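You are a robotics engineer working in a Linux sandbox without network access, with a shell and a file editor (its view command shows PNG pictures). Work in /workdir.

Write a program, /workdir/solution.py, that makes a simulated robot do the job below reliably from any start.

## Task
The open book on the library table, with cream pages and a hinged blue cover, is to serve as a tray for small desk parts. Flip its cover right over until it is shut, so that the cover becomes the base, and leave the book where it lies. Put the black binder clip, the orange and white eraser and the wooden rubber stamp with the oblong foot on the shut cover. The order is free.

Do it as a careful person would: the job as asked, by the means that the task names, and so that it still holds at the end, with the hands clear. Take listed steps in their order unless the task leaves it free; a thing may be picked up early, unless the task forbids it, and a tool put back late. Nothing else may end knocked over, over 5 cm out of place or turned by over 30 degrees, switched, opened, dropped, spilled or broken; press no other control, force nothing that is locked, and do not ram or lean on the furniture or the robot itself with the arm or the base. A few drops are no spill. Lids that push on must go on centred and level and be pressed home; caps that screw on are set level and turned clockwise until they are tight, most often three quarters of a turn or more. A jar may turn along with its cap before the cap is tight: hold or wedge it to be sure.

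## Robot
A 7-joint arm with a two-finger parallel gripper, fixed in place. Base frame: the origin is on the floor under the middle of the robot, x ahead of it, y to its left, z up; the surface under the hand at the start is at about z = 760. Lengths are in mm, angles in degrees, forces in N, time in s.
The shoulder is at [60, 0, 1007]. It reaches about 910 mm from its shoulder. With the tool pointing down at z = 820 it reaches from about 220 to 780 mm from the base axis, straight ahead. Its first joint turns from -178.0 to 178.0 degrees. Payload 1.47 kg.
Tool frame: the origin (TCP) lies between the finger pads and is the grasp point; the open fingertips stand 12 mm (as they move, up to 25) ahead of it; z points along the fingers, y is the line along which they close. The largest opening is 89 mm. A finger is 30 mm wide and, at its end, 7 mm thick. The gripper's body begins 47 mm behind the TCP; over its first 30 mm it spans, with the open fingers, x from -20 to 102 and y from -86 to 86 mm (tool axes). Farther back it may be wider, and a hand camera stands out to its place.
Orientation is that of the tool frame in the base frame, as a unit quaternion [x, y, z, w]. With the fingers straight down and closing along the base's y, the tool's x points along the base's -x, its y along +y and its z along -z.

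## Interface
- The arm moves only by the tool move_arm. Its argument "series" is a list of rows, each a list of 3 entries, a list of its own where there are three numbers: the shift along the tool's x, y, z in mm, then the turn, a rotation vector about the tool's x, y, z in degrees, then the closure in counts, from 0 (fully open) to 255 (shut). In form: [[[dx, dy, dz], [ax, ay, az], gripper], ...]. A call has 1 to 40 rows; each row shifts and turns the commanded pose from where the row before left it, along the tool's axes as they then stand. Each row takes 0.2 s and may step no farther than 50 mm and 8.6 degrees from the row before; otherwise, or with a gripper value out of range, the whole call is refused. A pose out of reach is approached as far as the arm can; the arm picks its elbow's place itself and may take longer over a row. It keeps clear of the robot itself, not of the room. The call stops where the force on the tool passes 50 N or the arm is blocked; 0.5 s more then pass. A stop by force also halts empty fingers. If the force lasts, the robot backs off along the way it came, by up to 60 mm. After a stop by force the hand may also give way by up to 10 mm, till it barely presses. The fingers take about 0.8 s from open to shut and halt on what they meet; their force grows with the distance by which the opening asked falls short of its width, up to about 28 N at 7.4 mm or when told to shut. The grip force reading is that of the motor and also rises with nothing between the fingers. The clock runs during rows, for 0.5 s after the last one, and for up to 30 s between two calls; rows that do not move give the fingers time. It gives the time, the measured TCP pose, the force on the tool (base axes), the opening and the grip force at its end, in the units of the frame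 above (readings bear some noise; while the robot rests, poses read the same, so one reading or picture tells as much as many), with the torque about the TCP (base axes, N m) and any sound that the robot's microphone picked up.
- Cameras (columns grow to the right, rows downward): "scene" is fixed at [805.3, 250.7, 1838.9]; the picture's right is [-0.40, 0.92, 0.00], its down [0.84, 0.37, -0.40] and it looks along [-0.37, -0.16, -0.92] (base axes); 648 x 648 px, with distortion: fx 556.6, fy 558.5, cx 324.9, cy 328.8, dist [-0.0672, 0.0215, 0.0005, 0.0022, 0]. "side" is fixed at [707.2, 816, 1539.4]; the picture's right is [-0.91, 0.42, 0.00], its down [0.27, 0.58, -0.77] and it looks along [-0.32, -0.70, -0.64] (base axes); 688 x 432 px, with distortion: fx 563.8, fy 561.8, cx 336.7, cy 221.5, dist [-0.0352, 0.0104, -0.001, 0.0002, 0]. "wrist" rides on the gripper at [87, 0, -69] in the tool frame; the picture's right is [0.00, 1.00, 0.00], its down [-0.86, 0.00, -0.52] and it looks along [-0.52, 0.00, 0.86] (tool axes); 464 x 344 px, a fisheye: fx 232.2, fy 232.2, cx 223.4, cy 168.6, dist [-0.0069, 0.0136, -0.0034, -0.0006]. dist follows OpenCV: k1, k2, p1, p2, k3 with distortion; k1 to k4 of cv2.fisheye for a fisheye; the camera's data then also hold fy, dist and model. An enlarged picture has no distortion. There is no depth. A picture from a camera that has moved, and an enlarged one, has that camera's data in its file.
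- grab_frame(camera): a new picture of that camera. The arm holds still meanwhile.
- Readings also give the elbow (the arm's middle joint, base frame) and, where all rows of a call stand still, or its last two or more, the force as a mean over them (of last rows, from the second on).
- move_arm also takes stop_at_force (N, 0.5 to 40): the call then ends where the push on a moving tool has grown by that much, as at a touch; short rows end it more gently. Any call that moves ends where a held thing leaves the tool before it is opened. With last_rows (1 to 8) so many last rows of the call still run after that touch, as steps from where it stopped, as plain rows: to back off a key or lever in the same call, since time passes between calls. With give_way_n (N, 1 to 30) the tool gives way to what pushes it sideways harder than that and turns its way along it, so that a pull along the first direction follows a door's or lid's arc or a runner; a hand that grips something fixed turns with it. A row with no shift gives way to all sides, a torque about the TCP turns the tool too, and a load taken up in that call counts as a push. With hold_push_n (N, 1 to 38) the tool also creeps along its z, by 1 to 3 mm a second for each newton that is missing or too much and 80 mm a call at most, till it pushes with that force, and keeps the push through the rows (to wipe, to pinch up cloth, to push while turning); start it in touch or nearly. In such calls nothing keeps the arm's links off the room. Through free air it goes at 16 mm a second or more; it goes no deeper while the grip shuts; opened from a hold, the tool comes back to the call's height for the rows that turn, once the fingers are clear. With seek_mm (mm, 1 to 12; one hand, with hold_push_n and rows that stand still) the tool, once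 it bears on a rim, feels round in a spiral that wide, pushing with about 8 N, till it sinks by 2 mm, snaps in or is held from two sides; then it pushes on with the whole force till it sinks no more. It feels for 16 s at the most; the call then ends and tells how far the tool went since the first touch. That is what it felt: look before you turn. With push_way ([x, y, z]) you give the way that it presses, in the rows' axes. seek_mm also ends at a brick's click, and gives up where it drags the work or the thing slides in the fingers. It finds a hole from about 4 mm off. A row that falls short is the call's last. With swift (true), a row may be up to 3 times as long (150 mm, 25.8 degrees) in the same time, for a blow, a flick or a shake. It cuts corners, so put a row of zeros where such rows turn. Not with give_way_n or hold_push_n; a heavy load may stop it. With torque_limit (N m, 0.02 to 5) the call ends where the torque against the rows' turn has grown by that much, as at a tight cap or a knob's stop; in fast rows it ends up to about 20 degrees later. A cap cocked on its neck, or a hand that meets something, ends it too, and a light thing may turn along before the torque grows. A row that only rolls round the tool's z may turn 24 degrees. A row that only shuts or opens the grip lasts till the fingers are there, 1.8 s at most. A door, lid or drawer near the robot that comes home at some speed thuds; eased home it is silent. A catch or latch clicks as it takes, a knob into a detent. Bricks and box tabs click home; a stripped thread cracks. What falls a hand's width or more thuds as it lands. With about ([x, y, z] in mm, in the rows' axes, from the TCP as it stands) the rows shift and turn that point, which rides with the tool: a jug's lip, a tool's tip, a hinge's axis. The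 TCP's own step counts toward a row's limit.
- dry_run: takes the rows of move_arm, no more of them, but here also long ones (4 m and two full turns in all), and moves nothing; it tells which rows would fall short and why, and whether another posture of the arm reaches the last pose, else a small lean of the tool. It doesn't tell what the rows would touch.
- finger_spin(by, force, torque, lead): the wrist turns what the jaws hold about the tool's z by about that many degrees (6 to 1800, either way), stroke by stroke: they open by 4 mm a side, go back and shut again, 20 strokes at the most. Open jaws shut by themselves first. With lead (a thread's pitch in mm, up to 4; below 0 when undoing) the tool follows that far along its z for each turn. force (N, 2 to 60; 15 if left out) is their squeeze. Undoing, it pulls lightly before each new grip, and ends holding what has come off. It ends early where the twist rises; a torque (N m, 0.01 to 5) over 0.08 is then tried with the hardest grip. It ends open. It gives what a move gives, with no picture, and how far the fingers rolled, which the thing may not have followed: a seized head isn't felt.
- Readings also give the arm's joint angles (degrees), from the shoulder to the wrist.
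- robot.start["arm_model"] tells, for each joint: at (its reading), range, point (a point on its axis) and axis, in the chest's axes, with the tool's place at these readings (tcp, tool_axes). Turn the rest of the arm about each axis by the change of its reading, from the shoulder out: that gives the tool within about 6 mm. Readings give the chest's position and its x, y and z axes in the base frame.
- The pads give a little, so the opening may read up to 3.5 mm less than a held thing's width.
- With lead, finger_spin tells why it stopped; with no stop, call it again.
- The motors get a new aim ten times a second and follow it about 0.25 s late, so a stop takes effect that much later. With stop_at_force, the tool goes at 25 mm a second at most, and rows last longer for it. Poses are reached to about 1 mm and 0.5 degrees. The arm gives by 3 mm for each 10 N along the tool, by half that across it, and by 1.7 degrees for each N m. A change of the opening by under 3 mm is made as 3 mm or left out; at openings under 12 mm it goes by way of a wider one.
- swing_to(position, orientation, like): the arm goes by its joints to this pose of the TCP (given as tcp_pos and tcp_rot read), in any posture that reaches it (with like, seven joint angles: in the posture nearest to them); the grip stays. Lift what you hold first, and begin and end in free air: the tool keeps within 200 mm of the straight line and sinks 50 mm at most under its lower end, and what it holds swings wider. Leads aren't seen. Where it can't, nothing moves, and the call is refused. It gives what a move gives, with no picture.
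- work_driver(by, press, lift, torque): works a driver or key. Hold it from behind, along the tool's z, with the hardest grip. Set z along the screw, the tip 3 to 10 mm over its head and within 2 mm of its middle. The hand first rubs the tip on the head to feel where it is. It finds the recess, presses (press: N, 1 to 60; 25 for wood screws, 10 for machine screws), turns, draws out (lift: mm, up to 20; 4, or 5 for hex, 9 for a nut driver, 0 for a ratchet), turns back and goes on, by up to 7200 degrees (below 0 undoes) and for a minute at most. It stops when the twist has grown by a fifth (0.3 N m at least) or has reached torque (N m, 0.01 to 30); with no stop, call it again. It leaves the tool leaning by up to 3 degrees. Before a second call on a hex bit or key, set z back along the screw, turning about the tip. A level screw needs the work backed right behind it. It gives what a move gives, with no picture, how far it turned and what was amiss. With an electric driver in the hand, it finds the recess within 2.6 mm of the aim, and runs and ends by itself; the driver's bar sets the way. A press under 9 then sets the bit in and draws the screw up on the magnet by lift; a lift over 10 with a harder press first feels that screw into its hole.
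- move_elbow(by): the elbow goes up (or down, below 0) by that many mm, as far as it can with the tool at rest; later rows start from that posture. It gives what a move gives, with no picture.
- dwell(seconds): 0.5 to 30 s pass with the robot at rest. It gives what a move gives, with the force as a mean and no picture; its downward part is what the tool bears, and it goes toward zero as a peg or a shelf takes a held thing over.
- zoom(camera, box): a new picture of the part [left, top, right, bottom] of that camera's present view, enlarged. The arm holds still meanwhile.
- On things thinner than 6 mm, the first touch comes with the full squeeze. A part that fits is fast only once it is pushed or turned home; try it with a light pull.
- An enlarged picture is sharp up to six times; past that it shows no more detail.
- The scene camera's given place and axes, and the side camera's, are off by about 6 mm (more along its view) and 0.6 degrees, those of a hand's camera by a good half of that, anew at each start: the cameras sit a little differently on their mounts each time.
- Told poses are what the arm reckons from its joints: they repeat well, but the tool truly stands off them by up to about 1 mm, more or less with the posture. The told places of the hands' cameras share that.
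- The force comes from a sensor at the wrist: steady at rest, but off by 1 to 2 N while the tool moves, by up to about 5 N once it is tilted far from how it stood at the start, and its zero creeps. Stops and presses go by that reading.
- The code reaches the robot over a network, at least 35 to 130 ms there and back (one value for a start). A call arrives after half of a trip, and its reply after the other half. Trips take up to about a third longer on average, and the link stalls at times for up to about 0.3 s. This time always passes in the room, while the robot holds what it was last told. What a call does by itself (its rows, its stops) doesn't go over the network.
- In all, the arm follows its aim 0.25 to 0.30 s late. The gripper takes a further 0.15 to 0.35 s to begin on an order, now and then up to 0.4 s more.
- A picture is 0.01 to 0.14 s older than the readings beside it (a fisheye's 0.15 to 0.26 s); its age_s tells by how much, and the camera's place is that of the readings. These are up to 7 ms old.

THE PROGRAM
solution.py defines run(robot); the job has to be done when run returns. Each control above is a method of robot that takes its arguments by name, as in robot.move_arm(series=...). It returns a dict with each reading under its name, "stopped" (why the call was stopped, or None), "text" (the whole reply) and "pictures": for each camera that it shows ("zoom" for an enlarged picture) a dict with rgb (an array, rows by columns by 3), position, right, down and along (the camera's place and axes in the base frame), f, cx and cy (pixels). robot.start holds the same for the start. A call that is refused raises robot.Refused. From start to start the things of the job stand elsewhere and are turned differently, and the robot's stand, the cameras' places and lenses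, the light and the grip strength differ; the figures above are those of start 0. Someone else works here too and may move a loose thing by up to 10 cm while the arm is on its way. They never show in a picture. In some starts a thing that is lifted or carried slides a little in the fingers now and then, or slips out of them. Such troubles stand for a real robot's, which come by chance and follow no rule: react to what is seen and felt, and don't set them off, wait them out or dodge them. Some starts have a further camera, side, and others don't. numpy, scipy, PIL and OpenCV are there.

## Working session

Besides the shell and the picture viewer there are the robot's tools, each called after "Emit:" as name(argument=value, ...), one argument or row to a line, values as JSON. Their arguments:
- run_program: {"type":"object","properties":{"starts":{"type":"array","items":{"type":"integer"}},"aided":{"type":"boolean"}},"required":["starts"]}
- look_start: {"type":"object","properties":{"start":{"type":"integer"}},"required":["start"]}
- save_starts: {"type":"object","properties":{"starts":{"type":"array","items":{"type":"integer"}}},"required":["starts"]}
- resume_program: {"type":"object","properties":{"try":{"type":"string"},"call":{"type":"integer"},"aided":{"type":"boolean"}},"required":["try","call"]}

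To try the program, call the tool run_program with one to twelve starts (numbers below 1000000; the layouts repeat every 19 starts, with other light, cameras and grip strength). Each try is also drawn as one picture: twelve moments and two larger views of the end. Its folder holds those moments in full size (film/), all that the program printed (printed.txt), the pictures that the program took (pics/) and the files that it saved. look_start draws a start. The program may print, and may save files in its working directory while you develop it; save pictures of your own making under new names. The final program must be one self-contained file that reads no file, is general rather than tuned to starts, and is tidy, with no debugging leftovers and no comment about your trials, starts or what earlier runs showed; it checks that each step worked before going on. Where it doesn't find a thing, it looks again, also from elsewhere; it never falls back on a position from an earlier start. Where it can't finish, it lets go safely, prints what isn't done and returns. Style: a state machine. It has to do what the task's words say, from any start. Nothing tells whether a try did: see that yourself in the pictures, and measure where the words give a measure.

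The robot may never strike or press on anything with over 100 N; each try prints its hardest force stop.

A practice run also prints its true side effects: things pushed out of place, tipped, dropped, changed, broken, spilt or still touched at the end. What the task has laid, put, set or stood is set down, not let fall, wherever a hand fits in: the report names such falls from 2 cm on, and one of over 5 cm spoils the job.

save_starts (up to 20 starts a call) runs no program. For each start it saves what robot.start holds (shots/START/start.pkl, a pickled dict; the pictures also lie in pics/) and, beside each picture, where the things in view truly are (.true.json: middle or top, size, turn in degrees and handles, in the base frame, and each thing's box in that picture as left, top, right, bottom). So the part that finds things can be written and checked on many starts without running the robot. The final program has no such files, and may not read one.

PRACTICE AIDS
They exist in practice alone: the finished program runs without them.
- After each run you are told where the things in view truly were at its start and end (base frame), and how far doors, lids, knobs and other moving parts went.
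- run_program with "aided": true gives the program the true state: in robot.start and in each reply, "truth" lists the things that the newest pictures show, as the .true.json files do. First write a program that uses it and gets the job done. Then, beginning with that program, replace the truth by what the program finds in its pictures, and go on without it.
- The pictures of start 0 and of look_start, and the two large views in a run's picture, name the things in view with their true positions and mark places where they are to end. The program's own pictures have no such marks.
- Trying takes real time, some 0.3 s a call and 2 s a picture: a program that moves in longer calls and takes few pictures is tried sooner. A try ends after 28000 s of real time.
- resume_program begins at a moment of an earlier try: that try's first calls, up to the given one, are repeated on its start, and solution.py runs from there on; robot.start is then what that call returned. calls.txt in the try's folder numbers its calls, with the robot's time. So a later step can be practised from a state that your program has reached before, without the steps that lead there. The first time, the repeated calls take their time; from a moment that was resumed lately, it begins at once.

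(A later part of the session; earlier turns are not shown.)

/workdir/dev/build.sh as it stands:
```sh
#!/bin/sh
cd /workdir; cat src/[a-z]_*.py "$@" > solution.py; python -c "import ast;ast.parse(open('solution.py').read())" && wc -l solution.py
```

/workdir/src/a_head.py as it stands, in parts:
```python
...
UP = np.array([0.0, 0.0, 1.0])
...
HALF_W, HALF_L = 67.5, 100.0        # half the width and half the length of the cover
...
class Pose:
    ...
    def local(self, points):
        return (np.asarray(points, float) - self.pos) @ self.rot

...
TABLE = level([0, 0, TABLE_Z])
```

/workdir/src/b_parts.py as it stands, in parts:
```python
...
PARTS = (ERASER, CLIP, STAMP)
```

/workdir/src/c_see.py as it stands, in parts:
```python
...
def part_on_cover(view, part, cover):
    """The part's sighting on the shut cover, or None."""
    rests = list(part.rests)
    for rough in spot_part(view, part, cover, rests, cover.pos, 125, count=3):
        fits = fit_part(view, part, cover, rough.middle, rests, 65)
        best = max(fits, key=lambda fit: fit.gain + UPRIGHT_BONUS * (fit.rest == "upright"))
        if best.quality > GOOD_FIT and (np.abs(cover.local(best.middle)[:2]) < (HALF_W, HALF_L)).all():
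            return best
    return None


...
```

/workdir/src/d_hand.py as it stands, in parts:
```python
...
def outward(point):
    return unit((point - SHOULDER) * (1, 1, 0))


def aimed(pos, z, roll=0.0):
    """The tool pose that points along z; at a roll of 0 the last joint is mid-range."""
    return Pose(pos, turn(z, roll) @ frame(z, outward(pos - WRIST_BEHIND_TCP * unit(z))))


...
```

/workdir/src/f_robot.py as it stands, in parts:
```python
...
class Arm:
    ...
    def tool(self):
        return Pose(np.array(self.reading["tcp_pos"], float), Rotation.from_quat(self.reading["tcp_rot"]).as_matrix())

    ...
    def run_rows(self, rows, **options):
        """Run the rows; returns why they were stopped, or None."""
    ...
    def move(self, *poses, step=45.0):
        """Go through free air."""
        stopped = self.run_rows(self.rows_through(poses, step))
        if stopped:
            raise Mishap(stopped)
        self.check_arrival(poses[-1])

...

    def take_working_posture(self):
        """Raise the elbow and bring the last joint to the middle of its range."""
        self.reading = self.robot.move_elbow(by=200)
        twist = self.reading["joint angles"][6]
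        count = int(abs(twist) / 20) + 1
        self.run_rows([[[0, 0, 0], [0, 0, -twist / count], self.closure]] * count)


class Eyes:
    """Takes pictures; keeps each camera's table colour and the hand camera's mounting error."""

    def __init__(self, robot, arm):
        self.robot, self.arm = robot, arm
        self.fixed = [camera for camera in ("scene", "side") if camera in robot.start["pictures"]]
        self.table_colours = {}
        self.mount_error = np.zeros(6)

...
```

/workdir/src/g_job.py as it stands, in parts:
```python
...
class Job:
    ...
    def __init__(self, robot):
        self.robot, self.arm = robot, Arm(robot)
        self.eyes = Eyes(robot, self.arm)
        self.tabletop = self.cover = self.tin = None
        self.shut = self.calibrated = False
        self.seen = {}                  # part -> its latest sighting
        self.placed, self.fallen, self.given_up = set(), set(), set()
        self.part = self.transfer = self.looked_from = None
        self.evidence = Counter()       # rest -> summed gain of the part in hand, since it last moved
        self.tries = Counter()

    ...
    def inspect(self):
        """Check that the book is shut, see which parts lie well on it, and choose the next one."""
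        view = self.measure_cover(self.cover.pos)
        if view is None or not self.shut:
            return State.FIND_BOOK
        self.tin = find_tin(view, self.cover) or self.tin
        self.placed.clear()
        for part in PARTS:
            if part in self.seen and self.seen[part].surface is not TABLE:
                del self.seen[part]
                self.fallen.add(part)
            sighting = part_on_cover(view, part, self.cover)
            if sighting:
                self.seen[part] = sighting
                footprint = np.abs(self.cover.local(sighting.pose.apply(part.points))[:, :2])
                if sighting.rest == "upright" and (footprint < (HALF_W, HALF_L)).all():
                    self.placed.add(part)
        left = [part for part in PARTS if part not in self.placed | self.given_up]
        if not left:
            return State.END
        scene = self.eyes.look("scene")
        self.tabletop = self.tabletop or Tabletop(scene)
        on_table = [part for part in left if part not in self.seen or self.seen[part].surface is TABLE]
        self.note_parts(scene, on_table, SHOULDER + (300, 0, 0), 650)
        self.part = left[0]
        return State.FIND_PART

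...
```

View /workdir/runs/011_start12/film.png

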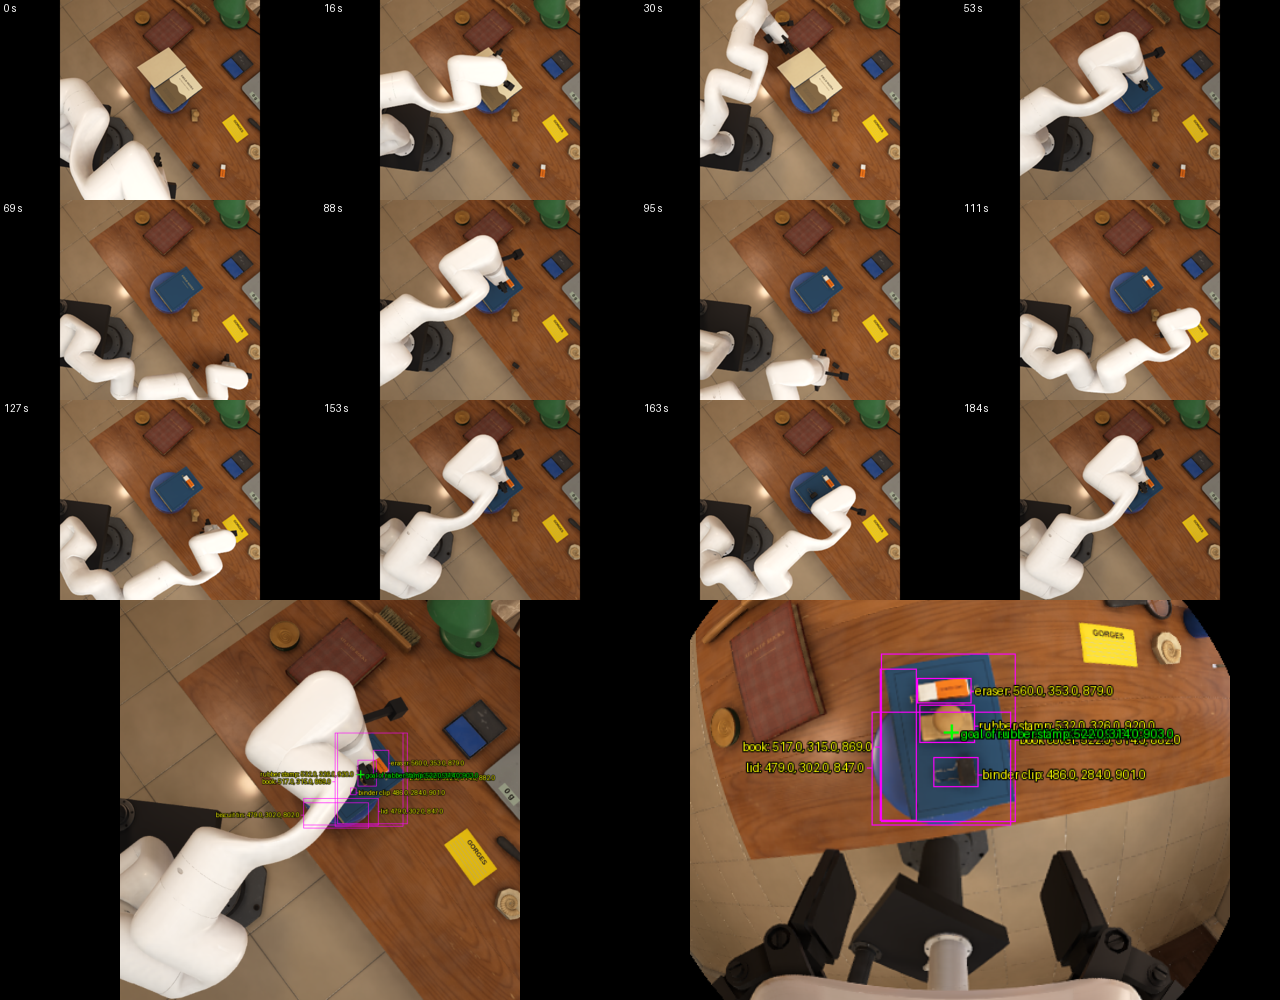

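```bash
cd /workdir && cut -c1-210 runs/011_start12/lines.txt | head -120; wc -l src/*.py
```

```text
>> prepare call 0 pic 0
   call 1 move_elbow 0 1.4 [458.6, -65.2, 1208.8] F [-0.1, -0.1, 0.0] w 88.7 q [-80, -17, 55, 85, 15, 105, 157]  
   call 2 move_arm 8 3.6 [459.0, -65.3, 1208.4] F [-0.1, -0.3, 0.5] w 88.7 q [-54, -10, 38, 85, 7, 103, 7]  
   call 3 move_arm 1 4.4 [458.9, -65.5, 1208.5] F [0.1, -0.3, 0.4] w 88.7 q [-54, -10, 38, 85, 7, 103, 7]  
   cpu 0.0
>> find_book call 3 pic 0
   call 5 move_arm 19 9.6 [390.8, 408.3, 1043.6] F [0.2, 0.1, 0.3] w 88.7 q [-42, -18, 84, 108, 21, 63, -15]  
   fit_cover cream 0.86 [7.3, 7.9, 5.7] [-2.7, -2.1, 2.7]
   cpu 1.5
   cover err [-2.7, -2.1, 2.7] shut False mount [0.0, 0.0, 0.0, 0.0, 0.0, 0.0] tin None []
>> calibrate call 7 pic 3
   call 8 move_arm 5 12.0 [393.5, 375.1, 1118.5] F [0.3, 0.1, 0.2] w 88.7 q [-34, -19, 69, 100, 21, 75, -15]  
   fit_cover cream 1.0 [-0.2, 0.1, -1.5] [-3.0, -2.0, 1.2]
   call 11 move_arm 18 16.3 [449.4, 321.3, 1104.7] F [0.0, -0.2, 0.4] w 88.7 q [-61, -14, 82, 98, 35, 82, 45]  
   fit_cover cream 1.0 [0.3, 3.9, 1.6] [-2.5, 1.8, 4.3]
   call 14 move_arm 32 23.5 [332.4, 424.4, 1103.6] F [0.8, -0.5, 0.1] w 88.7 q [-25, -16, 80, 100, -3, 73, -68]  
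   fit_cover cream 0.86 [4.0, 0.3, 0.4] [1.2, -1.8, 3.1]
   mount resid 0.43
   cpu 0.1
   cover err [0.2, 1.5, -0.5] shut False mount [1.0, -4.8, 0.7, 0.1, -0.2, -0.3] tin None []
>> shut_cover call 16 pic 9
   call 17 move_arm 1 25.0 [332.5, 424.3, 1103.7] F [0.7, -0.3, 0.2] w 43.5 q [-24, -16, 80, 100, -3, 73, -68]  
   call 18 move_arm 18 29.6 [344.0, 492.1, 886.2] F [1.3, 0.2, -0.2] w 43.5 q [51, 50, 43, 79, -70, 106, 44]  
   fit_cover cream 0.58 [0.1, 0.1, 1.4] [0.3, 1.5, 0.9]
   call 21 move_arm 12 32.8 [384.9, 451.5, 888.8] F [1.4, -0.1, 0.2] w 43.5 q [42, 44, 43, 89, -70, 100, 44]  
   call 22 move_arm 40 41.4 [557.6, 306.3, 978.5] F [-0.4, -0.6, 0.6] w 43.5 q [-24, 55, 69, 76, -7, 82, 0]  
   call 23 move_arm 6 43.2 [568.4, 281.0, 929.7] F [-0.5, -1.0, 0.7] w 43.5 q [-28, 66, 68, 75, -1, 83, -4]  
   call 24 move_arm 14 46.6 [597.7, 251.1, 924.3] F [-0.4, -0.6, 0.9] w 43.5 q [-25, 69, 65, 64, -2, 90, -7]  ['heard: thud']
   call 25 move_arm 2 47.7 [596.0, 252.3, 1003.8] F [-0.3, -0.5, 0.7] w 43.5 q [-24, 65, 69, 58, 0, 96, -1]  
   call 26 move_arm 1 49.1 [595.9, 252.1, 1003.9] F [-0.2, -0.6, 0.6] w 88.7 q [-24, 65, 69, 58, 0, 96, -1]  
   cpu 0.1
>> inspect call 26 pic 11
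   call 27 move_arm 16 52.9 [489.0, 295.7, 1148.1] F [0.4, -0.2, 0.2] w 88.7 q [-53, 9, 94, 91, -10, 78, 7]  
   fit_cover cover 0.96 [4.2, 3.2, 2.3] [-0.1, 3.0, 0.3]
   fit binder clip upright q0.22 [395.1, 216.9, 927.3] [('uprigh', 936), ('back', 661), ('right ', 581)] ('err', [-245.9, 265.9, 159.3], 'tilt', 0)
   fit binder clip back q0.40 [466.7, 371.5, 913.4] [('back', 305), ('left e', 191), ('right ', 183)] ('err', [-174.3, 420.5, 145.4], 'tilt', 0)
   fit binder clip back q0.40 [466.7, 371.8, 913.4] [('back', 305), ('left e', 193), ('right ', 183)] ('err', [-174.3, 420.8, 145.4], 'tilt', 0)
   fit rubber stamp upright q0.42 [611.0, 239.7, 912.4] [('uprigh', 77), ('short ', -29), ('long s', -144)] ('err', [-7.0, 28.7, 113.4], 'tilt', 0)
   cpu 1.6
   cover err [-0.1, 3.0, 0.3] shut True mount [1.0, -4.8, 0.7, 0.1, -0.2, -0.3] tin ([479.9, 303.9, 847.3], 97) []
>> find_part eraser call 30 pic 14
   call 31 move_arm 17 58.8 [709.3, -39.0, 990.0] F [0.4, -0.3, 0.2] w 88.7 q [-48, 32, 57, 92, -35, 53, 21]  
   fit eraser upright q0.94 [783.9, -47.6, 766.0] [('uprigh', 1547)] ('err', [0.9, -0.6, 0.0], 'tilt', 0)
   cpu 0.2
>> aim eraser call 33 pic 16
   call 34 move_arm 1 60.1 [709.3, -38.8, 990.0] F [0.5, -0.1, 0.1] w 88.7 q [-48, 32, 57, 92, -35, 53, 21]  
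   call 35 move_arm 6 62.2 [776.1, -47.7, 873.1] F [0.3, 0.0, 0.3] w 88.7 q [-22, 61, 43, 50, -39, 74, 13]  
   fit eraser upright q0.88 [782.9, -46.6, 766.0] [('uprigh', 1519)] ('err', [-0.1, 0.4, 0.0], 'tilt', 0)
   cpu 0.5
   plan w 62 89.0 tilt 5 roll -1 -10 over -8 -> upright [0.0, 52.0, 6.0]
>> aim eraser call 37 pic 18
   call 38 move_arm 1 63.6 [776.1, -47.2, 873.2] F [0.3, 0.2, 0.2] w 88.7 q [-22, 61, 43, 50, -39, 74, 13]  
   call 39 move_arm 4 65.0 [774.9, -47.2, 873.4] F [0.1, -0.2, 0.2] w 88.7 q [-23, 61, 43, 51, -39, 74, 10]  
   cpu 0.3
   plan w 62 89.0 tilt 5 roll -4 -10 over -9 -> upright [0.0, 52.0, 6.0]
>> grip eraser call 39 pic 18
   call 40 move_arm 19 69.4 [782.7, -47.4, 781.9] F [0.3, -0.2, 0.2] w 88.7 q [-22, 70, 42, 50, -42, 68, 11]  
   fit eraser upright q0.79 [784.4, -47.2, 766.0] [('uprigh', 1226)] ('err', [1.4, -0.2, 0.0], 'tilt', 0)
   call 43 move_arm 1 71.5 [782.8, -47.2, 782.1] F [0.1, -0.2, 0.4] w 62.6 q [-22, 70, 42, 50, -42, 68, 11]  
   cpu 0.1
>> carry eraser call 43 pic 20
   call 44 move_arm 22 76.7 [568.6, 358.7, 918.3] F [-0.2, -0.3, -0.1] w 62.6 q [4, 54, 57, 64, -38, 90, 9]  
   cpu 0.2
>> set_down eraser call 44 pic 20
   call 45 move_arm 27 81.0 [563.4, 354.5, 894.7] F [0.1, -0.4, 1.1] w 62.6 q [2, 53, 57, 70, -38, 85, 10] stopped in row 19: the force on the tool changed by as much as was asked; the commanded pose now lies o
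   call 46 move_arm 1 82.2 [563.4, 354.5, 894.7] F [0.2, -0.1, 0.3] w 78.5 q [2, 53, 57, 70, -38, 85, 10]  
   call 47 move_arm 4 83.6 [573.7, 357.9, 973.6] F [0.1, -0.2, -0.1] w 78.5 q [9, 52, 55, 52, -36, 98, 6]  
   call 48 move_arm 1 84.8 [573.8, 357.9, 973.9] F [-0.1, -0.2, 0.0] w 88.7 q [9, 52, 55, 52, -36, 98, 6]  
   cpu 0.0
>> inspect call 48 pic 20
   call 49 move_arm 7 86.8 [487.8, 294.1, 1134.6] F [0.1, -0.1, 0.2] w 88.7 q [-55, 14, 100, 94, -16, 76, 11]  
   fit_cover cover 0.94 [5.2, 5.0, 2.2] [0.1, 3.0, 0.2]
   fit eraser upright q0.88 [561.4, 355.1, 876.4] [('uprigh', 1475), ('left s', 1226), ('right ', 1226)] ('err', [1.4, 2.1, -2.6], 'tilt', 12)
   fit binder clip back q0.36 [469.4, 374.1, 912.5] [('back', 438), ('uprigh', 407), ('left e', 295)] ('err', [-171.6, 423.1, 144.5], 'tilt', 0)
   fit binder clip back q0.36 [469.2, 373.9, 912.5] [('back', 438), ('uprigh', 408), ('left e', 296)] ('err', [-171.8, 422.9, 144.5], 'tilt', 0)
   fit binder clip back q0.73 [484.1, 380.4, 908.8] [('back', 449), ('uprigh', 336), ('left e', 263)] ('err', [-156.9, 429.4, 140.8], 'tilt', 0)
   fit rubber stamp upright q0.41 [609.1, 241.6, 912.8] [('uprigh', 35), ('short ', -67), ('long s', -203)] ('err', [-8.9, 30.6, 113.8], 'tilt', 0)
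   cpu 2.0
   cover err [0.1, 3.0, 0.2] shut True mount [1.0, -4.8, 0.7, 0.1, -0.2, -0.3] tin ([480.1, 304.0, 847.2], 97) ['eraser']
>> find_part binder clip call 52 pic 23
   call 53 move_arm 15 92.7 [564.8, -39.8, 993.5] F [0.7, 0.0, 0.0] w 88.7 q [-100, 34, 106, 124, -45, 53, 32]  
   fit binder clip upright q0.90 [642.2, -48.7, 768.0] [('uprigh', 855)] ('err', [1.2, 0.3, 0.0], 'tilt', 0)
   cpu 0.2
>> aim binder clip call 55 pic 25
   call 56 move_arm 1 94.7 [565.2, -39.9, 993.5] F [0.5, -0.1, 0.2] w 59.8 q [-100, 34, 106, 124, -45, 53, 32]  
   call 57 move_arm 16 98.5 [649.5, -36.8, 875.5] F [-0.2, -0.2, 0.3] w 59.8 q [-54, 54, 72, 91, -53, 75, -33]  
   fit binder clip upright q0.94 [641.2, -46.8, 768.0] [('uprigh', 972)] ('err', [0.2, 2.2, 0.0], 'tilt', 0)
   cpu 0.4
   plan w 32 60 tilt 0 roll -63 77 over -121 -> upright [-0.0, -52.0, 8.0]
>> aim binder clip call 59 pic 27
   call 60 move_arm 1 99.8 [649.4, -36.9, 875.5] F [0.0, -0.4, 0.4] w 59.8 q [-54, 54, 72, 91, -53, 75, -33]  
   call 61 move_arm 4 101.2 [648.8, -33.7, 876.1] F [0.0, -0.4, 0.4] w 59.8 q [-53, 54, 73, 91, -53, 75, -33]  
   cpu 0.3
   plan w 32 60 tilt 0 roll -63 77 over -122 -> upright [-0.0, -52.0, 8.0]
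>> grip binder clip call 61 pic 27
   call 62 move_arm 19 105.6 [649.0, -34.0, 786.9] F [0.1, -0.1, 0.3] w 59.8 q [-52, 61, 66, 94, -59, 67, -31]  
   fit binder clip upright q0.61 [642.2, -46.8, 768.0] [('uprigh', 1093)] ('err', [1.2, 2.2, 0.0], 'tilt', 0)
   call 65 move_arm 1 107.7 [648.7, -33.7, 787.3] F [0.0, -0.1, 0.5] w 32.0 q [-52, 61, 66, 94, -60, 67, -30]  
   cpu 0.1
>> carry binder clip call 65 pic 29
   call 66 move_arm 29 111.4 [674.5, 153.4, 846.5] F [0.2, -0.2, 0.1] w 0.0 q [-18, 60, 59, 69, -49, 82, 27] stopped in row 15: the held thing left the tool; the commanded pose is now the measured one 
   cpu 0.2
>> recover binder clip call 66 pic 29
   call 67 move_arm 4 112.8 [680.1, 157.1, 906.2] F [0.1, -0.3, 0.0] w 0.0 q [-15, 57, 59, 61, -46, 90, 24]  
   call 68 move_arm 1 114.6 [680.6, 156.2, 906.5] F [0.1, -0.4, 0.0] w 88.4 q [-15, 57, 59, 61, -46, 90, 24]  
   cpu 0.0
>> inspect call 68 pic 29
   call 69 move_arm 11 117.6 [488.1, 294.2, 1134.8] F [0.4, -0.1, 0.3] w 88.4 q [-46, 28, 102, 92, -32, 83, 22]  
   fit_cover cover 0.96 [4.9, 4.6, 2.0] [-0.0, 2.6, 0.0]
   fit eraser upright q0.88 [561.3, 354.7, 876.1] [('uprigh', 1469), ('left s', 1223), ('right ', 1223)] ('err', [1.3, 1.7, -2.9], 'tilt', 12)
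   fit binder clip upright q0.39 [450.9, 378.0, 898.3] [('uprigh', 576), ('back', 555), ('left e', 365)] ('err', [-200.1, 264.0, 130.3], 'tilt', 0)
   fit binder clip upright q0.39 [452.5, 379.2, 897.9] [('uprigh', 570), ('back', 554), ('left e', 364)] ('err', [-198.5, 265.2, 129.9], 'tilt', 0)
   fit binder clip left end q0.24 [590.5, 245.2, 891.9] [('left e', -108), ('right ', -116), ('back', -165)] ('err', [-60.5, 131.2, 123.9], 'tilt', 0)
   fit rubber stamp upright q0.41 [610.7, 239.3, 912.0] [('uprigh', 47), ('short ', -74), ('long s', -354)] ('err', [-7.3, 28.3, 113.0], 'tilt', 0)
   cpu 2.2
   cover err [-0.0, 2.6, 0.0] shut True mount [1.0, -4.8, 0.7, 0.1, -0.2, -0.3] tin ([480.2, 303.6, 847.0], 97) ['eraser']
>> find_part binder clip call 72 pic 32
   call 73 move_arm 11 122.7 [589.9, 105.1, 1009.9] F [0.4, -0.1, 0.1] w 88.4 q [-73, 38, 100, 115, -50, 59, 33]  
   fit binder clip upright q0.89 [652.5, 115.2, 768.0] [('uprigh', 738), ('back', 574), ('right ', 291)] ('err', [1.5, 1.2, 0.0], 'tilt', 0)
   cpu 0.4
  109 src/a_head.py
   78 src/b_parts.py
  392 src/c_see.py
   83 src/d_hand.py
  228 src/e_plan.py
  110 src/f_robot.py
  322 src/g_job.py
 1322 total
```

```bash
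cd /workdir
cat > dev/x1.py <<'EOF'
def experiment(job):
    r=job.robot; a=job.arm
    print('start',r.start['elbow'],r.start['joint angles'])
    for i in range(3):
        a.reading=r.move_elbow(by=200); print(a.reading['elbow'],a.reading['joint angles'],a.reading['text'].split('\n')[0][:150])
    t=a.tool; goal=aimed(t.pos,-UP); b=np.degrees(np.arctan2(t.pos[1],t.pos[0]-60))
    try:
        a.reading=r.swing_to(position=goal.pos.tolist(),orientation=Rotation.from_matrix(goal.rot).as_quat().tolist(),like=[b,0,0,90,0,90,0]); print('swing',a.reading['elbow'],a.reading['joint angles'],a.reading['time_s'])
    except r.Refused as e: print('refused',e)
    for p in ([450,350,1130],[700,-50,900],[450,350,1130]):
        a.move(aimed(np.array(p,float),-UP)); print(a.reading['elbow'],a.reading['joint angles'])
EOF
dev/build.sh dev/hook.py dev/x1.py
```

```text
1399 solution.py
```

Emit:
run_program(
  starts=[12,16,3],
  aided=true,
)

```text
start 12: the program ran to its end; ended at 18 s after 7 calls; force stops 0; side effects: none; picture: runs/012_start12/film.png
truly, at the start (base frame, mm): book cover middle [425.0, 410.0, 883.0], turned to 185.0 degrees (shut 0.0, open 185.0); binder clip middle [641.0, -49.0, 768.0], turned 150.0 degrees; eraser middle [783.0, -47.0, 766.0], turned 88.0 degrees; rubber stamp middle [618.0, 211.0, 799.0], turned 98.0 degrees
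truly, at the end (base frame, mm): book cover middle [425.0, 410.0, 883.0], turned to 185.0 degrees (shut 0.0, open 185.0); binder clip middle [641.0, -49.0, 768.0], turned 150.0 degrees; eraser middle [783.0, -47.0, 766.0], turned 88.0 degrees; rubber stamp middle [618.0, 211.0, 799.0], turned 98.0 degrees; book middle [517.0, 316.0, 870.0], turned -45.0 degrees; lid middle [479.0, 302.0, 848.0], turned -45.0 degrees; biscuit tin middle [479.0, 302.0, 802.0], turned -45.0 degrees
truly, parts that move: book cover turns from 0 (shut) to 185 (open) degrees: 185 at the start, 185 to 185 on the way, 185 at the end
start [160.1, 138.2, 1251.0] [-110.9, -39.4, 58.2, 82.5, 36.8, 115.6, 138.2]
[92.0, 65.0, 1295.8] [-79.9, -17.2, 55.0, 84.9, 14.5, 104.7, 157.5] time_s: 1.4
[82.1, 42.0, 1301.1] [-65.1, -12.7, 45.9, 85.2, 9.4, 103.5, 162.2] time_s: 2.5
[82.1, 42.0, 1301.1] [-65.2, -12.7, 45.9, 85.2, 9.4, 103.5, 162.1] time_s: 3.4
swing [71.8, -0.1, 1304.0] [-13.0, -7.8, 3.2, 85.0, 0.5, 103.1, -0.5] 7.4
[158.0, 56.8, 1281.8] [16.3, 13.0, 31.0, 75.9, -6.9, 93.0, 4.3]
[278.2, -29.1, 1208.0] [-9.2, 37.5, 7.0, 75.8, -4.2, 67.0, 2.4]
[158.1, 59.0, 1281.9] [18.3, 13.1, 28.7, 75.7, -6.4, 92.8, 4.5]

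start 16: the program ran to its end; ended at 17 s after 7 calls; force stops 0; side effects: none; picture: runs/012_start16/film.png
truly, at the start (base frame, mm): book cover middle [319.0, 375.0, 883.0], turned to 185.0 degrees (shut 0.0, open 185.0); binder clip middle [513.0, -32.0, 768.0], turned 86.0 degrees; eraser middle [602.0, -78.0, 766.0], turned 72.0 degrees; rubber stamp middle [510.0, 190.0, 799.0], turned -48.0 degrees; book middle [411.0, 280.0, 870.0], turned -45.0 degrees; lid middle [373.0, 267.0, 848.0], turned -45.0 degrees
truly, at the end (base frame, mm): book cover middle [319.0, 375.0, 883.0], turned to 185.0 degrees (shut 0.0, open 185.0); binder clip middle [513.0, -32.0, 768.0], turned 86.0 degrees; eraser middle [602.0, -78.0, 766.0], turned 72.0 degrees; rubber stamp middle [510.0, 190.0, 799.0], turned -48.0 degrees; book middle [411.0, 280.0, 870.0], turned -45.0 degrees; lid middle [373.0, 267.0, 848.0], turned -45.0 degrees; biscuit tin middle [373.0, 267.0, 802.0], turned -45.0 degrees
truly, parts that move: book cover turns from 0 (shut) to 185 (open) degrees: 185 at the start, 185 to 185 on the way, 185 at the end; kitchen scale tare button slides from 0 (shut) to 2 (open) mm: -0 at the start, -0 to -0 on the way, -0 at the end; kettle switch turns from 0 (shut) to 14 (open) degrees: 0 at the start, 0 to 0 on the way, 0 at the end
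start [66.9, -119.9, 1278.9] [79.0, -31.6, -34.6, 92.6, -18.9, 113.2, -139.0]
[22.1, -66.1, 1295.0] [47.3, -24.2, -18.5, 93.4, -7.9, 109.5, -152.2] time_s: 1.3
[22.1, -66.9, 1295.0] [47.5, -24.3, -18.6, 93.4, -7.9, 109.5, -152.1] time_s: 2.2
[22.1, -66.9, 1295.0] [47.5, -24.3, -18.6, 93.4, -7.9, 109.5, -152.1] time_s: 3.1
swing [-0.9, -15.9, 1298.2] [15.9, -22.3, 1.7, 93.5, 0.5, 108.8, -0.9] 6.9
[151.1, 65.1, 1283.1] [28.0, 12.1, 16.5, 75.3, -3.2, 93.0, 2.3]
[280.9, -5.0, 1207.0] [0.5, 37.7, -7.0, 74.9, 4.5, 67.5, -2.3]
[145.0, 63.0, 1285.2] [29.5, 10.9, 14.5, 77.2, -2.8, 92.0, 1.5]

start 3: the program ran to its end; ended at 15 s after 7 calls; force stops 0; side effects: none; picture: runs/012_start3/film.png
truly, at the start (base frame, mm): book cover middle [319.0, 445.0, 883.0], turned to 185.0 degrees (shut 0.0, open 185.0); binder clip middle [502.0, 216.0, 768.0], turned -28.0 degrees; eraser middle [743.0, 45.0, 766.0], turned 152.0 degrees; rubber stamp middle [665.0, -10.0, 799.0], turned -15.0 degrees; book middle [411.0, 351.0, 870.0], turned -45.0 degrees; lid middle [373.0, 337.0, 848.0], turned -45.0 degrees
truly, at the end (base frame, mm): book cover middle [319.0, 445.0, 883.0], turned to 185.0 degrees (shut 0.0, open 185.0); binder clip middle [502.0, 216.0, 768.0], turned -28.0 degrees; eraser middle [743.0, 45.0, 766.0], turned 152.0 degrees; rubber stamp middle [665.0, -10.0, 799.0], turned -15.0 degrees; book middle [411.0, 351.0, 870.0], turned -45.0 degrees; lid middle [373.0, 337.0, 848.0], turned -45.0 degrees; biscuit tin middle [373.0, 337.0, 802.0], turned -45.0 degrees
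truly, parts that move: book cover turns from 0 (shut) to 185 (open) degrees: 185 at the start, 185 to 185 on the way, 185 at the end; kitchen scale tare button slides from 0 (shut) to 2 (open) mm: -0 at the start, -0 to -0 on the way, -0 at the end
start [48.9, -11.0, 1303.9] [46.4, -13.2, 0.2, 80.9, 0.0, 112.3, -133.5]
[48.9, -11.0, 1303.9] [46.4, -13.2, 0.2, 80.9, 0.0, 112.3, -133.5] time_s: 0.9
[48.9, -11.0, 1303.9] [46.3, -13.2, 0.2, 80.9, 0.0, 112.3, -133.5] time_s: 1.7
[48.9, -11.0, 1303.9] [46.3, -13.2, 0.2, 80.9, 0.0, 112.3, -133.5] time_s: 2.6
swing [48.9, -11.0, 1303.9] [46.4, -13.1, 0.2, 80.8, 0.0, 112.4, 0.2] 5.9
[141.0, 73.9, 1284.1] [43.1, 11.4, -1.2, 75.8, 0.2, 92.8, -0.4]
[282.0, 20.9, 1203.8] [10.2, 39.0, -21.3, 75.6, 14.4, 67.9, -7.4]
[140.7, 74.0, 1284.0] [42.7, 11.5, -0.8, 75.7, 0.0, 93.0, -0.2]
```

```bash
cd /workdir && python - <<'EOF'
s=open('src/f_robot.py').read()
a=s.index('    def take_working_posture'); b=s.index('class Eyes')
s=s[:a]+'''    def take_working_posture(self):
        """Put the elbow up and the last joint in the middle of its range, where the hand stands."""
        goal = aimed(self.tool.pos, -UP)
        x, y, _ = outward(goal.pos)
        try:
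            self.reading = self.robot.swing_to(position=goal.pos.tolist(),
                                               orientation=Rotation.from_matrix(goal.rot).as_quat().tolist(),
                                               like=[float(np.degrees(np.arctan2(y, x))), 0, 0, 90, 0, 90, 0])
        except self.robot.Refused:
            self.reading = self.robot.move_elbow(by=200)
            twist = self.reading["joint angles"][6]
            count = int(abs(twist) / 20) + 1
            self.run_rows([[[0, 0, 0], [0, 0, -twist / count], self.closure]] * count)


'''+s[b:]
open('src/f_robot.py','w').write(s)
s=open('src/c_see.py').read()
s=s.replace('''(np.abs(cover.local(best.middle)[:2]) < (HALF_W, HALF_L)).all():''','''(np.abs(cover.local(best.middle)[:2]) < (HALF_W - 6, HALF_L - 6)).all():''')
open('src/c_see.py','w').write(s)
s=open('src/g_job.py').read()
s=s.replace('''        for part in PARTS:
            if part in self.seen and self.seen[part].surface is not TABLE:
                del self.seen[part]
                self.fallen.add(part)
''','''        for part in self.handled:
            if part in self.seen and self.seen[part].surface is not TABLE:
                del self.seen[part]
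''')
s=s.replace('self.fallen','self.handled')
open('src/g_job.py','w').write(s)
EOF
dev/build.sh dev/hook.py
```

```text
1394 solution.py
```

Emit:
run_program(
  starts=[1,2,3,4,5,6,7,8],
  aided=true,
)

```text
start 1: the program ran to its end; ended at 163 s after 94 calls; force stops 0; side effects: none; picture: runs/013_start1/film.png
truly, at the start (base frame, mm): book cover middle [354.0, 481.0, 883.0], turned to 185.0 degrees (shut 0.0, open 185.0); binder clip middle [738.0, -7.0, 768.0], turned 64.0 degrees; eraser middle [486.0, 114.0, 766.0], turned -164.0 degrees; rubber stamp middle [521.0, 260.0, 799.0], turned 23.0 degrees
truly, at the end (base frame, mm): book cover middle [451.0, 385.0, 882.0], turned to -0.0 degrees (shut 0.0, open 185.0); binder clip middle [416.0, 352.0, 901.0], turned 45.0 degrees; eraser middle [478.0, 416.0, 881.0], turned 134.0 degrees; rubber stamp middle [458.0, 394.0, 921.0], turned 135.0 degrees; book middle [447.0, 386.0, 869.0], turned -46.0 degrees; lid middle [408.0, 373.0, 847.0], turned -45.0 degrees; biscuit tin middle [408.0, 373.0, 802.0], turned -45.0 degrees
truly, parts that move: book cover turns from 0 (shut) to 185 (open) degrees: 185 at the start, -0 to 185 on the way, -0 at the end; kitchen scale tare button slides from 0 (shut) to 2 (open) mm: -0 at the start, -0 to -0 on the way, -0 at the end; kettle switch turns from 0 (shut) to 14 (open) degrees: 0 at the start, 0 to 0 on the way, 0 at the end
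Done: the book is shut, with all three parts on it.
pr fb ca sh in fp ai ai gr ca se in fp ai ai gr ca se in fp ai ai gr ca se in

start 2: the program ran to its end; ended at 167 s after 94 calls; force stops 0; side effects: none; picture: runs/013_start2/film.png
truly, at the start (base frame, mm): book cover middle [425.0, 410.0, 883.0], turned to 185.0 degrees (shut 0.0, open 185.0); binder clip middle [717.0, -58.0, 768.0], turned -149.0 degrees; eraser middle [561.0, 173.0, 766.0], turned 66.0 degrees; rubber stamp middle [840.0, 44.0, 799.0], turned -12.0 degrees; book middle [517.0, 316.0, 870.0], turned -45.0 degrees; lid middle [479.0, 302.0, 848.0], turned -45.0 degrees; biscuit tin middle [479.0, 302.0, 802.0], turned -45.0 degrees
truly, at the end (base frame, mm): book cover middle [522.0, 314.0, 882.0], turned to -0.0 degrees (shut 0.0, open 185.0); binder clip middle [488.0, 281.0, 901.0], turned -135.0 degrees; eraser middle [559.0, 352.0, 879.0], turned -45.0 degrees; rubber stamp middle [529.0, 318.0, 921.0], turned -44.0 degrees; book middle [517.0, 315.0, 869.0], turned -46.0 degrees; lid middle [479.0, 302.0, 847.0], turned -45.0 degrees; biscuit tin middle [479.0, 302.0, 802.0], turned -45.0 degrees
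truly, parts that move: book cover turns from 0 (shut) to 185 (open) degrees: 185 at the start, -0 to 185 on the way, -0 at the end; kitchen scale tare button slides from 0 (shut) to 2 (open) mm: -0 at the start, -0 to -0 on the way, -0 at the end; kettle switch turns from 0 (shut) to 14 (open) degrees: 0 at the start, 0 to 0 on the way, 0 at the end
Done: the book is shut, with all three parts on it.
pr fb ca sh in fp ai ai gr ca se in fp ai ai gr ca se in fp ai ai gr ca se in

start 3: the program ran to its end; ended at 73 s after 51 calls; force stops 0; side effects: none; picture: runs/013_start3/film.png
truly, at the start (base frame, mm): book cover middle [319.0, 445.0, 883.0], turned to 185.0 degrees (shut 0.0, open 185.0); binder clip middle [502.0, 216.0, 768.0], turned -28.0 degrees; eraser middle [743.0, 45.0, 766.0], turned 152.0 degrees; rubber stamp middle [665.0, -10.0, 799.0], turned -15.0 degrees; book middle [411.0, 351.0, 870.0], turned -45.0 degrees; lid middle [373.0, 337.0, 848.0], turned -45.0 degrees
truly, at the end (base frame, mm): book cover middle [319.0, 445.0, 883.0], turned to 185.0 degrees (shut 0.0, open 185.0); binder clip middle [502.0, 216.0, 768.0], turned -28.0 degrees; eraser middle [743.0, 45.0, 766.0], turned 152.0 degrees; rubber stamp middle [665.0, -10.0, 799.0], turned -15.0 degrees; book middle [411.0, 351.0, 870.0], turned -45.0 degrees; lid middle [373.0, 337.0, 848.0], turned -45.0 degrees; biscuit tin middle [373.0, 337.0, 802.0], turned -45.0 degrees
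truly, parts that move: book cover turns from 0 (shut) to 185 (open) degrees: 185 at the start, 185 to 185 on the way, 185 at the end
SHUT_COVER: the cover is not where it was
SHUT_COVER: the cover is not where it was
SHUT_COVER: the cover is not where it was
SHUT_COVER: the cover is not where it was
Not done: the cover is not shut; the eraser is not on the cover; the binder clip is not on the cover; the rubber stamp is not on the cover
pr fb ca sh re fb sh re fb sh re fb sh re fb sh

start 4: the program ran to its end; ended at 211 s after 116 calls; force stops 0; side effects: none; picture: runs/013_start4/film.png
truly, at the start (base frame, mm): book cover middle [354.0, 410.0, 883.0], turned to 185.0 degrees (shut 0.0, open 185.0); binder clip middle [660.0, 148.0, 768.0], turned -168.0 degrees; eraser middle [671.0, -49.0, 766.0], turned -98.0 degrees; rubber stamp middle [816.0, -1.0, 799.0], turned 6.0 degrees; book middle [446.0, 316.0, 870.0], turned -45.0 degrees; lid middle [408.0, 302.0, 848.0], turned -45.0 degrees
truly, at the end (base frame, mm): book cover middle [451.0, 314.0, 882.0], turned to -0.0 degrees (shut 0.0, open 185.0); binder clip middle [416.0, 281.0, 901.0], turned 45.0 degrees; eraser middle [489.0, 352.0, 879.0], turned 134.0 degrees; rubber stamp middle [460.0, 320.0, 921.0], turned -44.0 degrees; book middle [446.0, 315.0, 869.0], turned -46.0 degrees; lid middle [408.0, 302.0, 847.0], turned -45.0 degrees; biscuit tin middle [408.0, 302.0, 802.0], turned -45.0 degrees
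truly, parts that move: book cover turns from 0 (shut) to 185 (open) degrees: 185 at the start, -0 to 185 on the way, -0 at the end; kitchen scale tare button slides from 0 (shut) to 2 (open) mm: -0 at the start, -0 to -0 on the way, -0 at the end; kettle switch turns from 0 (shut) to 14 (open) degrees: 0 at the start, 0 to 0 on the way, 0 at the end; kettle lid turns from 0 (shut) to 82 (open) degrees: -0 at the start, -0 to -0 on the way, -0 at the end
SHUT_COVER: the cover is not where it was
GRIP: the binder clip was not between the fingers
Done: the book is shut, with all three parts on it.
pr fb ca sh re fb sh in fp ai ai gr ca se in fp ai ai gr fp ai ai gr ca se in fp ai ai gr ca se in

start 5: the program ran to its end; ended at 314 s after 206 calls; force stops 0; side effects: none; picture: runs/013_start5/film.png
truly, at the start (base frame, mm): book cover middle [354.0, 410.0, 883.0], turned to 185.0 degrees (shut 0.0, open 185.0); binder clip middle [568.0, -36.0, 768.0], turned -38.0 degrees; eraser middle [662.0, 46.0, 766.0], turned 142.0 degrees; rubber stamp middle [870.0, -92.0, 799.0], turned 1.0 degrees
truly, at the end (base frame, mm): book cover middle [451.0, 314.0, 882.0], turned to -0.0 degrees (shut 0.0, open 185.0); binder clip middle [417.0, 281.0, 901.0], turned -135.0 degrees; eraser middle [711.0, -1.0, 766.0], turned 142.0 degrees; rubber stamp middle [459.0, 320.0, 921.0], turned -46.0 degrees; book middle [446.0, 315.0, 869.0], turned -46.0 degrees; lid middle [408.0, 302.0, 847.0], turned -45.0 degrees; biscuit tin middle [408.0, 302.0, 802.0], turned -45.0 degrees
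truly, parts that move: book cover turns from 0 (shut) to 185 (open) degrees: 185 at the start, -0 to 185 on the way, -0 at the end; kitchen scale tare button slides from 0 (shut) to 2 (open) mm: -0 at the start, -0 to -0 on the way, -0 at the end; kettle switch turns from 0 (shut) to 14 (open) degrees: 0 at the start, 0 to 0 on the way, 0 at the end
GRIP: the eraser was not between the fingers
GRIP: the eraser was not between the fingers
GRIP: the eraser was not between the fingers
GRIP: the eraser was not between the fingers
GRIP: the eraser was not between the fingers
GRIP: the eraser was not between the fingers
GRIP: the eraser was not between the fingers
GRIP: the eraser was not between the fingers
GRIP: the eraser was not between the fingers
GRIP: the eraser was not between the fingers
Not done: the eraser is not on the cover
pr fb ca sh in fp ai ai gr fp ai ai gr fp ai ai gr fp ai ai gr fp ai ai gr fp ai ai gr fp ai ai gr fp ai ai gr fp ai ai gr fp ai ai gr fp in fp ai ai gr ca se in fp ai ai gr ca se in

start 6: the program ran to its end; ended at 159 s after 94 calls; force stops 0; side effects: none; picture: runs/013_start6/film.png
truly, at the start (base frame, mm): book cover middle [354.0, 339.0, 883.0], turned to 185.0 degrees (shut 0.0, open 185.0); binder clip middle [636.0, -169.0, 768.0], turned 1.0 degrees; eraser middle [591.0, -10.0, 766.0], turned -33.0 degrees; rubber stamp middle [803.0, -107.0, 799.0], turned -69.0 degrees; lid middle [408.0, 231.0, 848.0], turned -45.0 degrees; book middle [446.0, 245.0, 870.0], turned -45.0 degrees
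truly, at the end (base frame, mm): book cover middle [451.0, 244.0, 882.0], turned to -0.0 degrees (shut 0.0, open 185.0); binder clip middle [416.0, 210.0, 901.0], turned 45.0 degrees; eraser middle [488.0, 280.0, 879.0], turned -46.0 degrees; rubber stamp middle [458.0, 247.0, 921.0], turned -46.0 degrees; book middle [446.0, 245.0, 869.0], turned -46.0 degrees; lid middle [408.0, 231.0, 847.0], turned -45.0 degrees; biscuit tin middle [408.0, 231.0, 802.0], turned -45.0 degrees
truly, parts that move: book cover turns from 0 (shut) to 185 (open) degrees: 185 at the start, -0 to 185 on the way, -0 at the end; kitchen scale tare button slides from 0 (shut) to 2 (open) mm: -0 at the start, -0 to -0 on the way, -0 at the end; middle table drawer slides from 0 (shut) to 281 (open) mm: 0 at the start, 0 to 0 on the way, 0 at the end; left table drawer slides from 0 (shut) to 281 (open) mm: 0 at the start, 0 to 0 on the way, 0 at the end; kettle switch turns from 0 (shut) to 14 (open) degrees: 0 at the start, 0 to 0 on the way, 0 at the end
Done: the book is shut, with all three parts on it.
pr fb ca sh in fp ai ai gr ca se in fp ai ai gr ca se in fp ai ai gr ca se in

start 7: the program ran to its end; ended at 167 s after 96 calls; force stops 0; side effects: none; picture: runs/013_start7/film.png
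truly, at the start (base frame, mm): book cover middle [354.0, 410.0, 883.0], turned to 185.0 degrees (shut 0.0, open 185.0); binder clip middle [508.0, 40.0, 768.0], turned -174.0 degrees; eraser middle [806.0, 7.0, 766.0], turned 87.0 degrees; rubber stamp middle [706.0, -139.0, 799.0], turned -103.0 degrees
truly, at the end (base frame, mm): book cover middle [451.0, 314.0, 882.0], turned to -0.0 degrees (shut 0.0, open 185.0); binder clip middle [415.0, 281.0, 901.0], turned 45.0 degrees; eraser middle [488.0, 351.0, 879.0], turned 134.0 degrees; rubber stamp middle [460.0, 320.0, 921.0], turned -43.0 degrees; book middle [446.0, 315.0, 869.0], turned -46.0 degrees; lid middle [408.0, 302.0, 847.0], turned -45.0 degrees; biscuit tin middle [408.0, 302.0, 802.0], turned -45.0 degrees
truly, parts that move: book cover turns from 0 (shut) to 185 (open) degrees: 185 at the start, -0 to 185 on the way, -0 at the end; kitchen scale tare button slides from 0 (shut) to 2 (open) mm: -0 at the start, -0 to -0 on the way, -0 at the end; kettle switch turns from 0 (shut) to 14 (open) degrees: 0 at the start, 0 to 0 on the way, 0 at the end; kettle lid turns from 0 (shut) to 82 (open) degrees: -0 at the start, -0 to -0 on the way, -0 at the end
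Done: the book is shut, with all three parts on it.
pr fb ca sh in fp ai ai gr ca se in fp ai ai gr ca se in fp ai ai gr ca se in

start 8: the program ran to its end; ended at 323 s after 215 calls; force stops 0; side effects: none; picture: runs/013_start8/film.png
truly, at the start (base frame, mm): book cover middle [319.0, 446.0, 883.0], turned to 185.0 degrees (shut 0.0, open 185.0); binder clip middle [705.0, -6.0, 768.0], turned -41.0 degrees; eraser middle [582.0, 270.0, 766.0], turned -112.0 degrees; rubber stamp middle [586.0, -81.0, 799.0], turned 128.0 degrees
truly, at the end (base frame, mm): book cover middle [416.0, 350.0, 882.0], turned to -0.0 degrees (shut 0.0, open 185.0); binder clip middle [705.0, -6.0, 768.0], turned -41.0 degrees; eraser middle [453.0, 388.0, 879.0], turned 134.0 degrees; rubber stamp middle [423.0, 354.0, 921.0], turned 134.0 degrees; book middle [411.0, 351.0, 869.0], turned -46.0 degrees; lid middle [373.0, 337.0, 847.0], turned -45.0 degrees; biscuit tin middle [373.0, 337.0, 802.0], turned -45.0 degrees
truly, parts that move: book cover turns from 0 (shut) to 185 (open) degrees: 185 at the start, -0 to 185 on the way, -0 at the end; kitchen scale tare button slides from 0 (shut) to 2 (open) mm: -0 at the start, -0 to -0 on the way, -0 at the end; kettle switch turns from 0 (shut) to 14 (open) degrees: 0 at the start, 0 to 0 on the way, 0 at the end
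SHUT_COVER: the cover is not where it was
GRIP: the binder clip was not between the fingers
GRIP: the binder clip was not between the fingers
GRIP: the binder clip was not between the fingers
GRIP: the binder clip was not between the fingers
GRIP: the binder clip was not between the fingers
GRIP: the binder clip was not between the fingers
GRIP: the binder clip was not between the fingers
GRIP: the binder clip was not between the fingers
GRIP: the binder clip was not between the fingers
GRIP: the binder clip was not between the fingers
Not done: the binder clip is not on the cover
pr fb ca sh re fb sh in fp ai ai gr ca se in fp ai ai gr fp ai ai gr fp ai ai gr fp ai ai gr fp ai ai gr fp ai ai gr fp ai ai gr fp ai ai gr fp ai ai gr fp ai ai gr fp in fp ai ai gr ca se in
```

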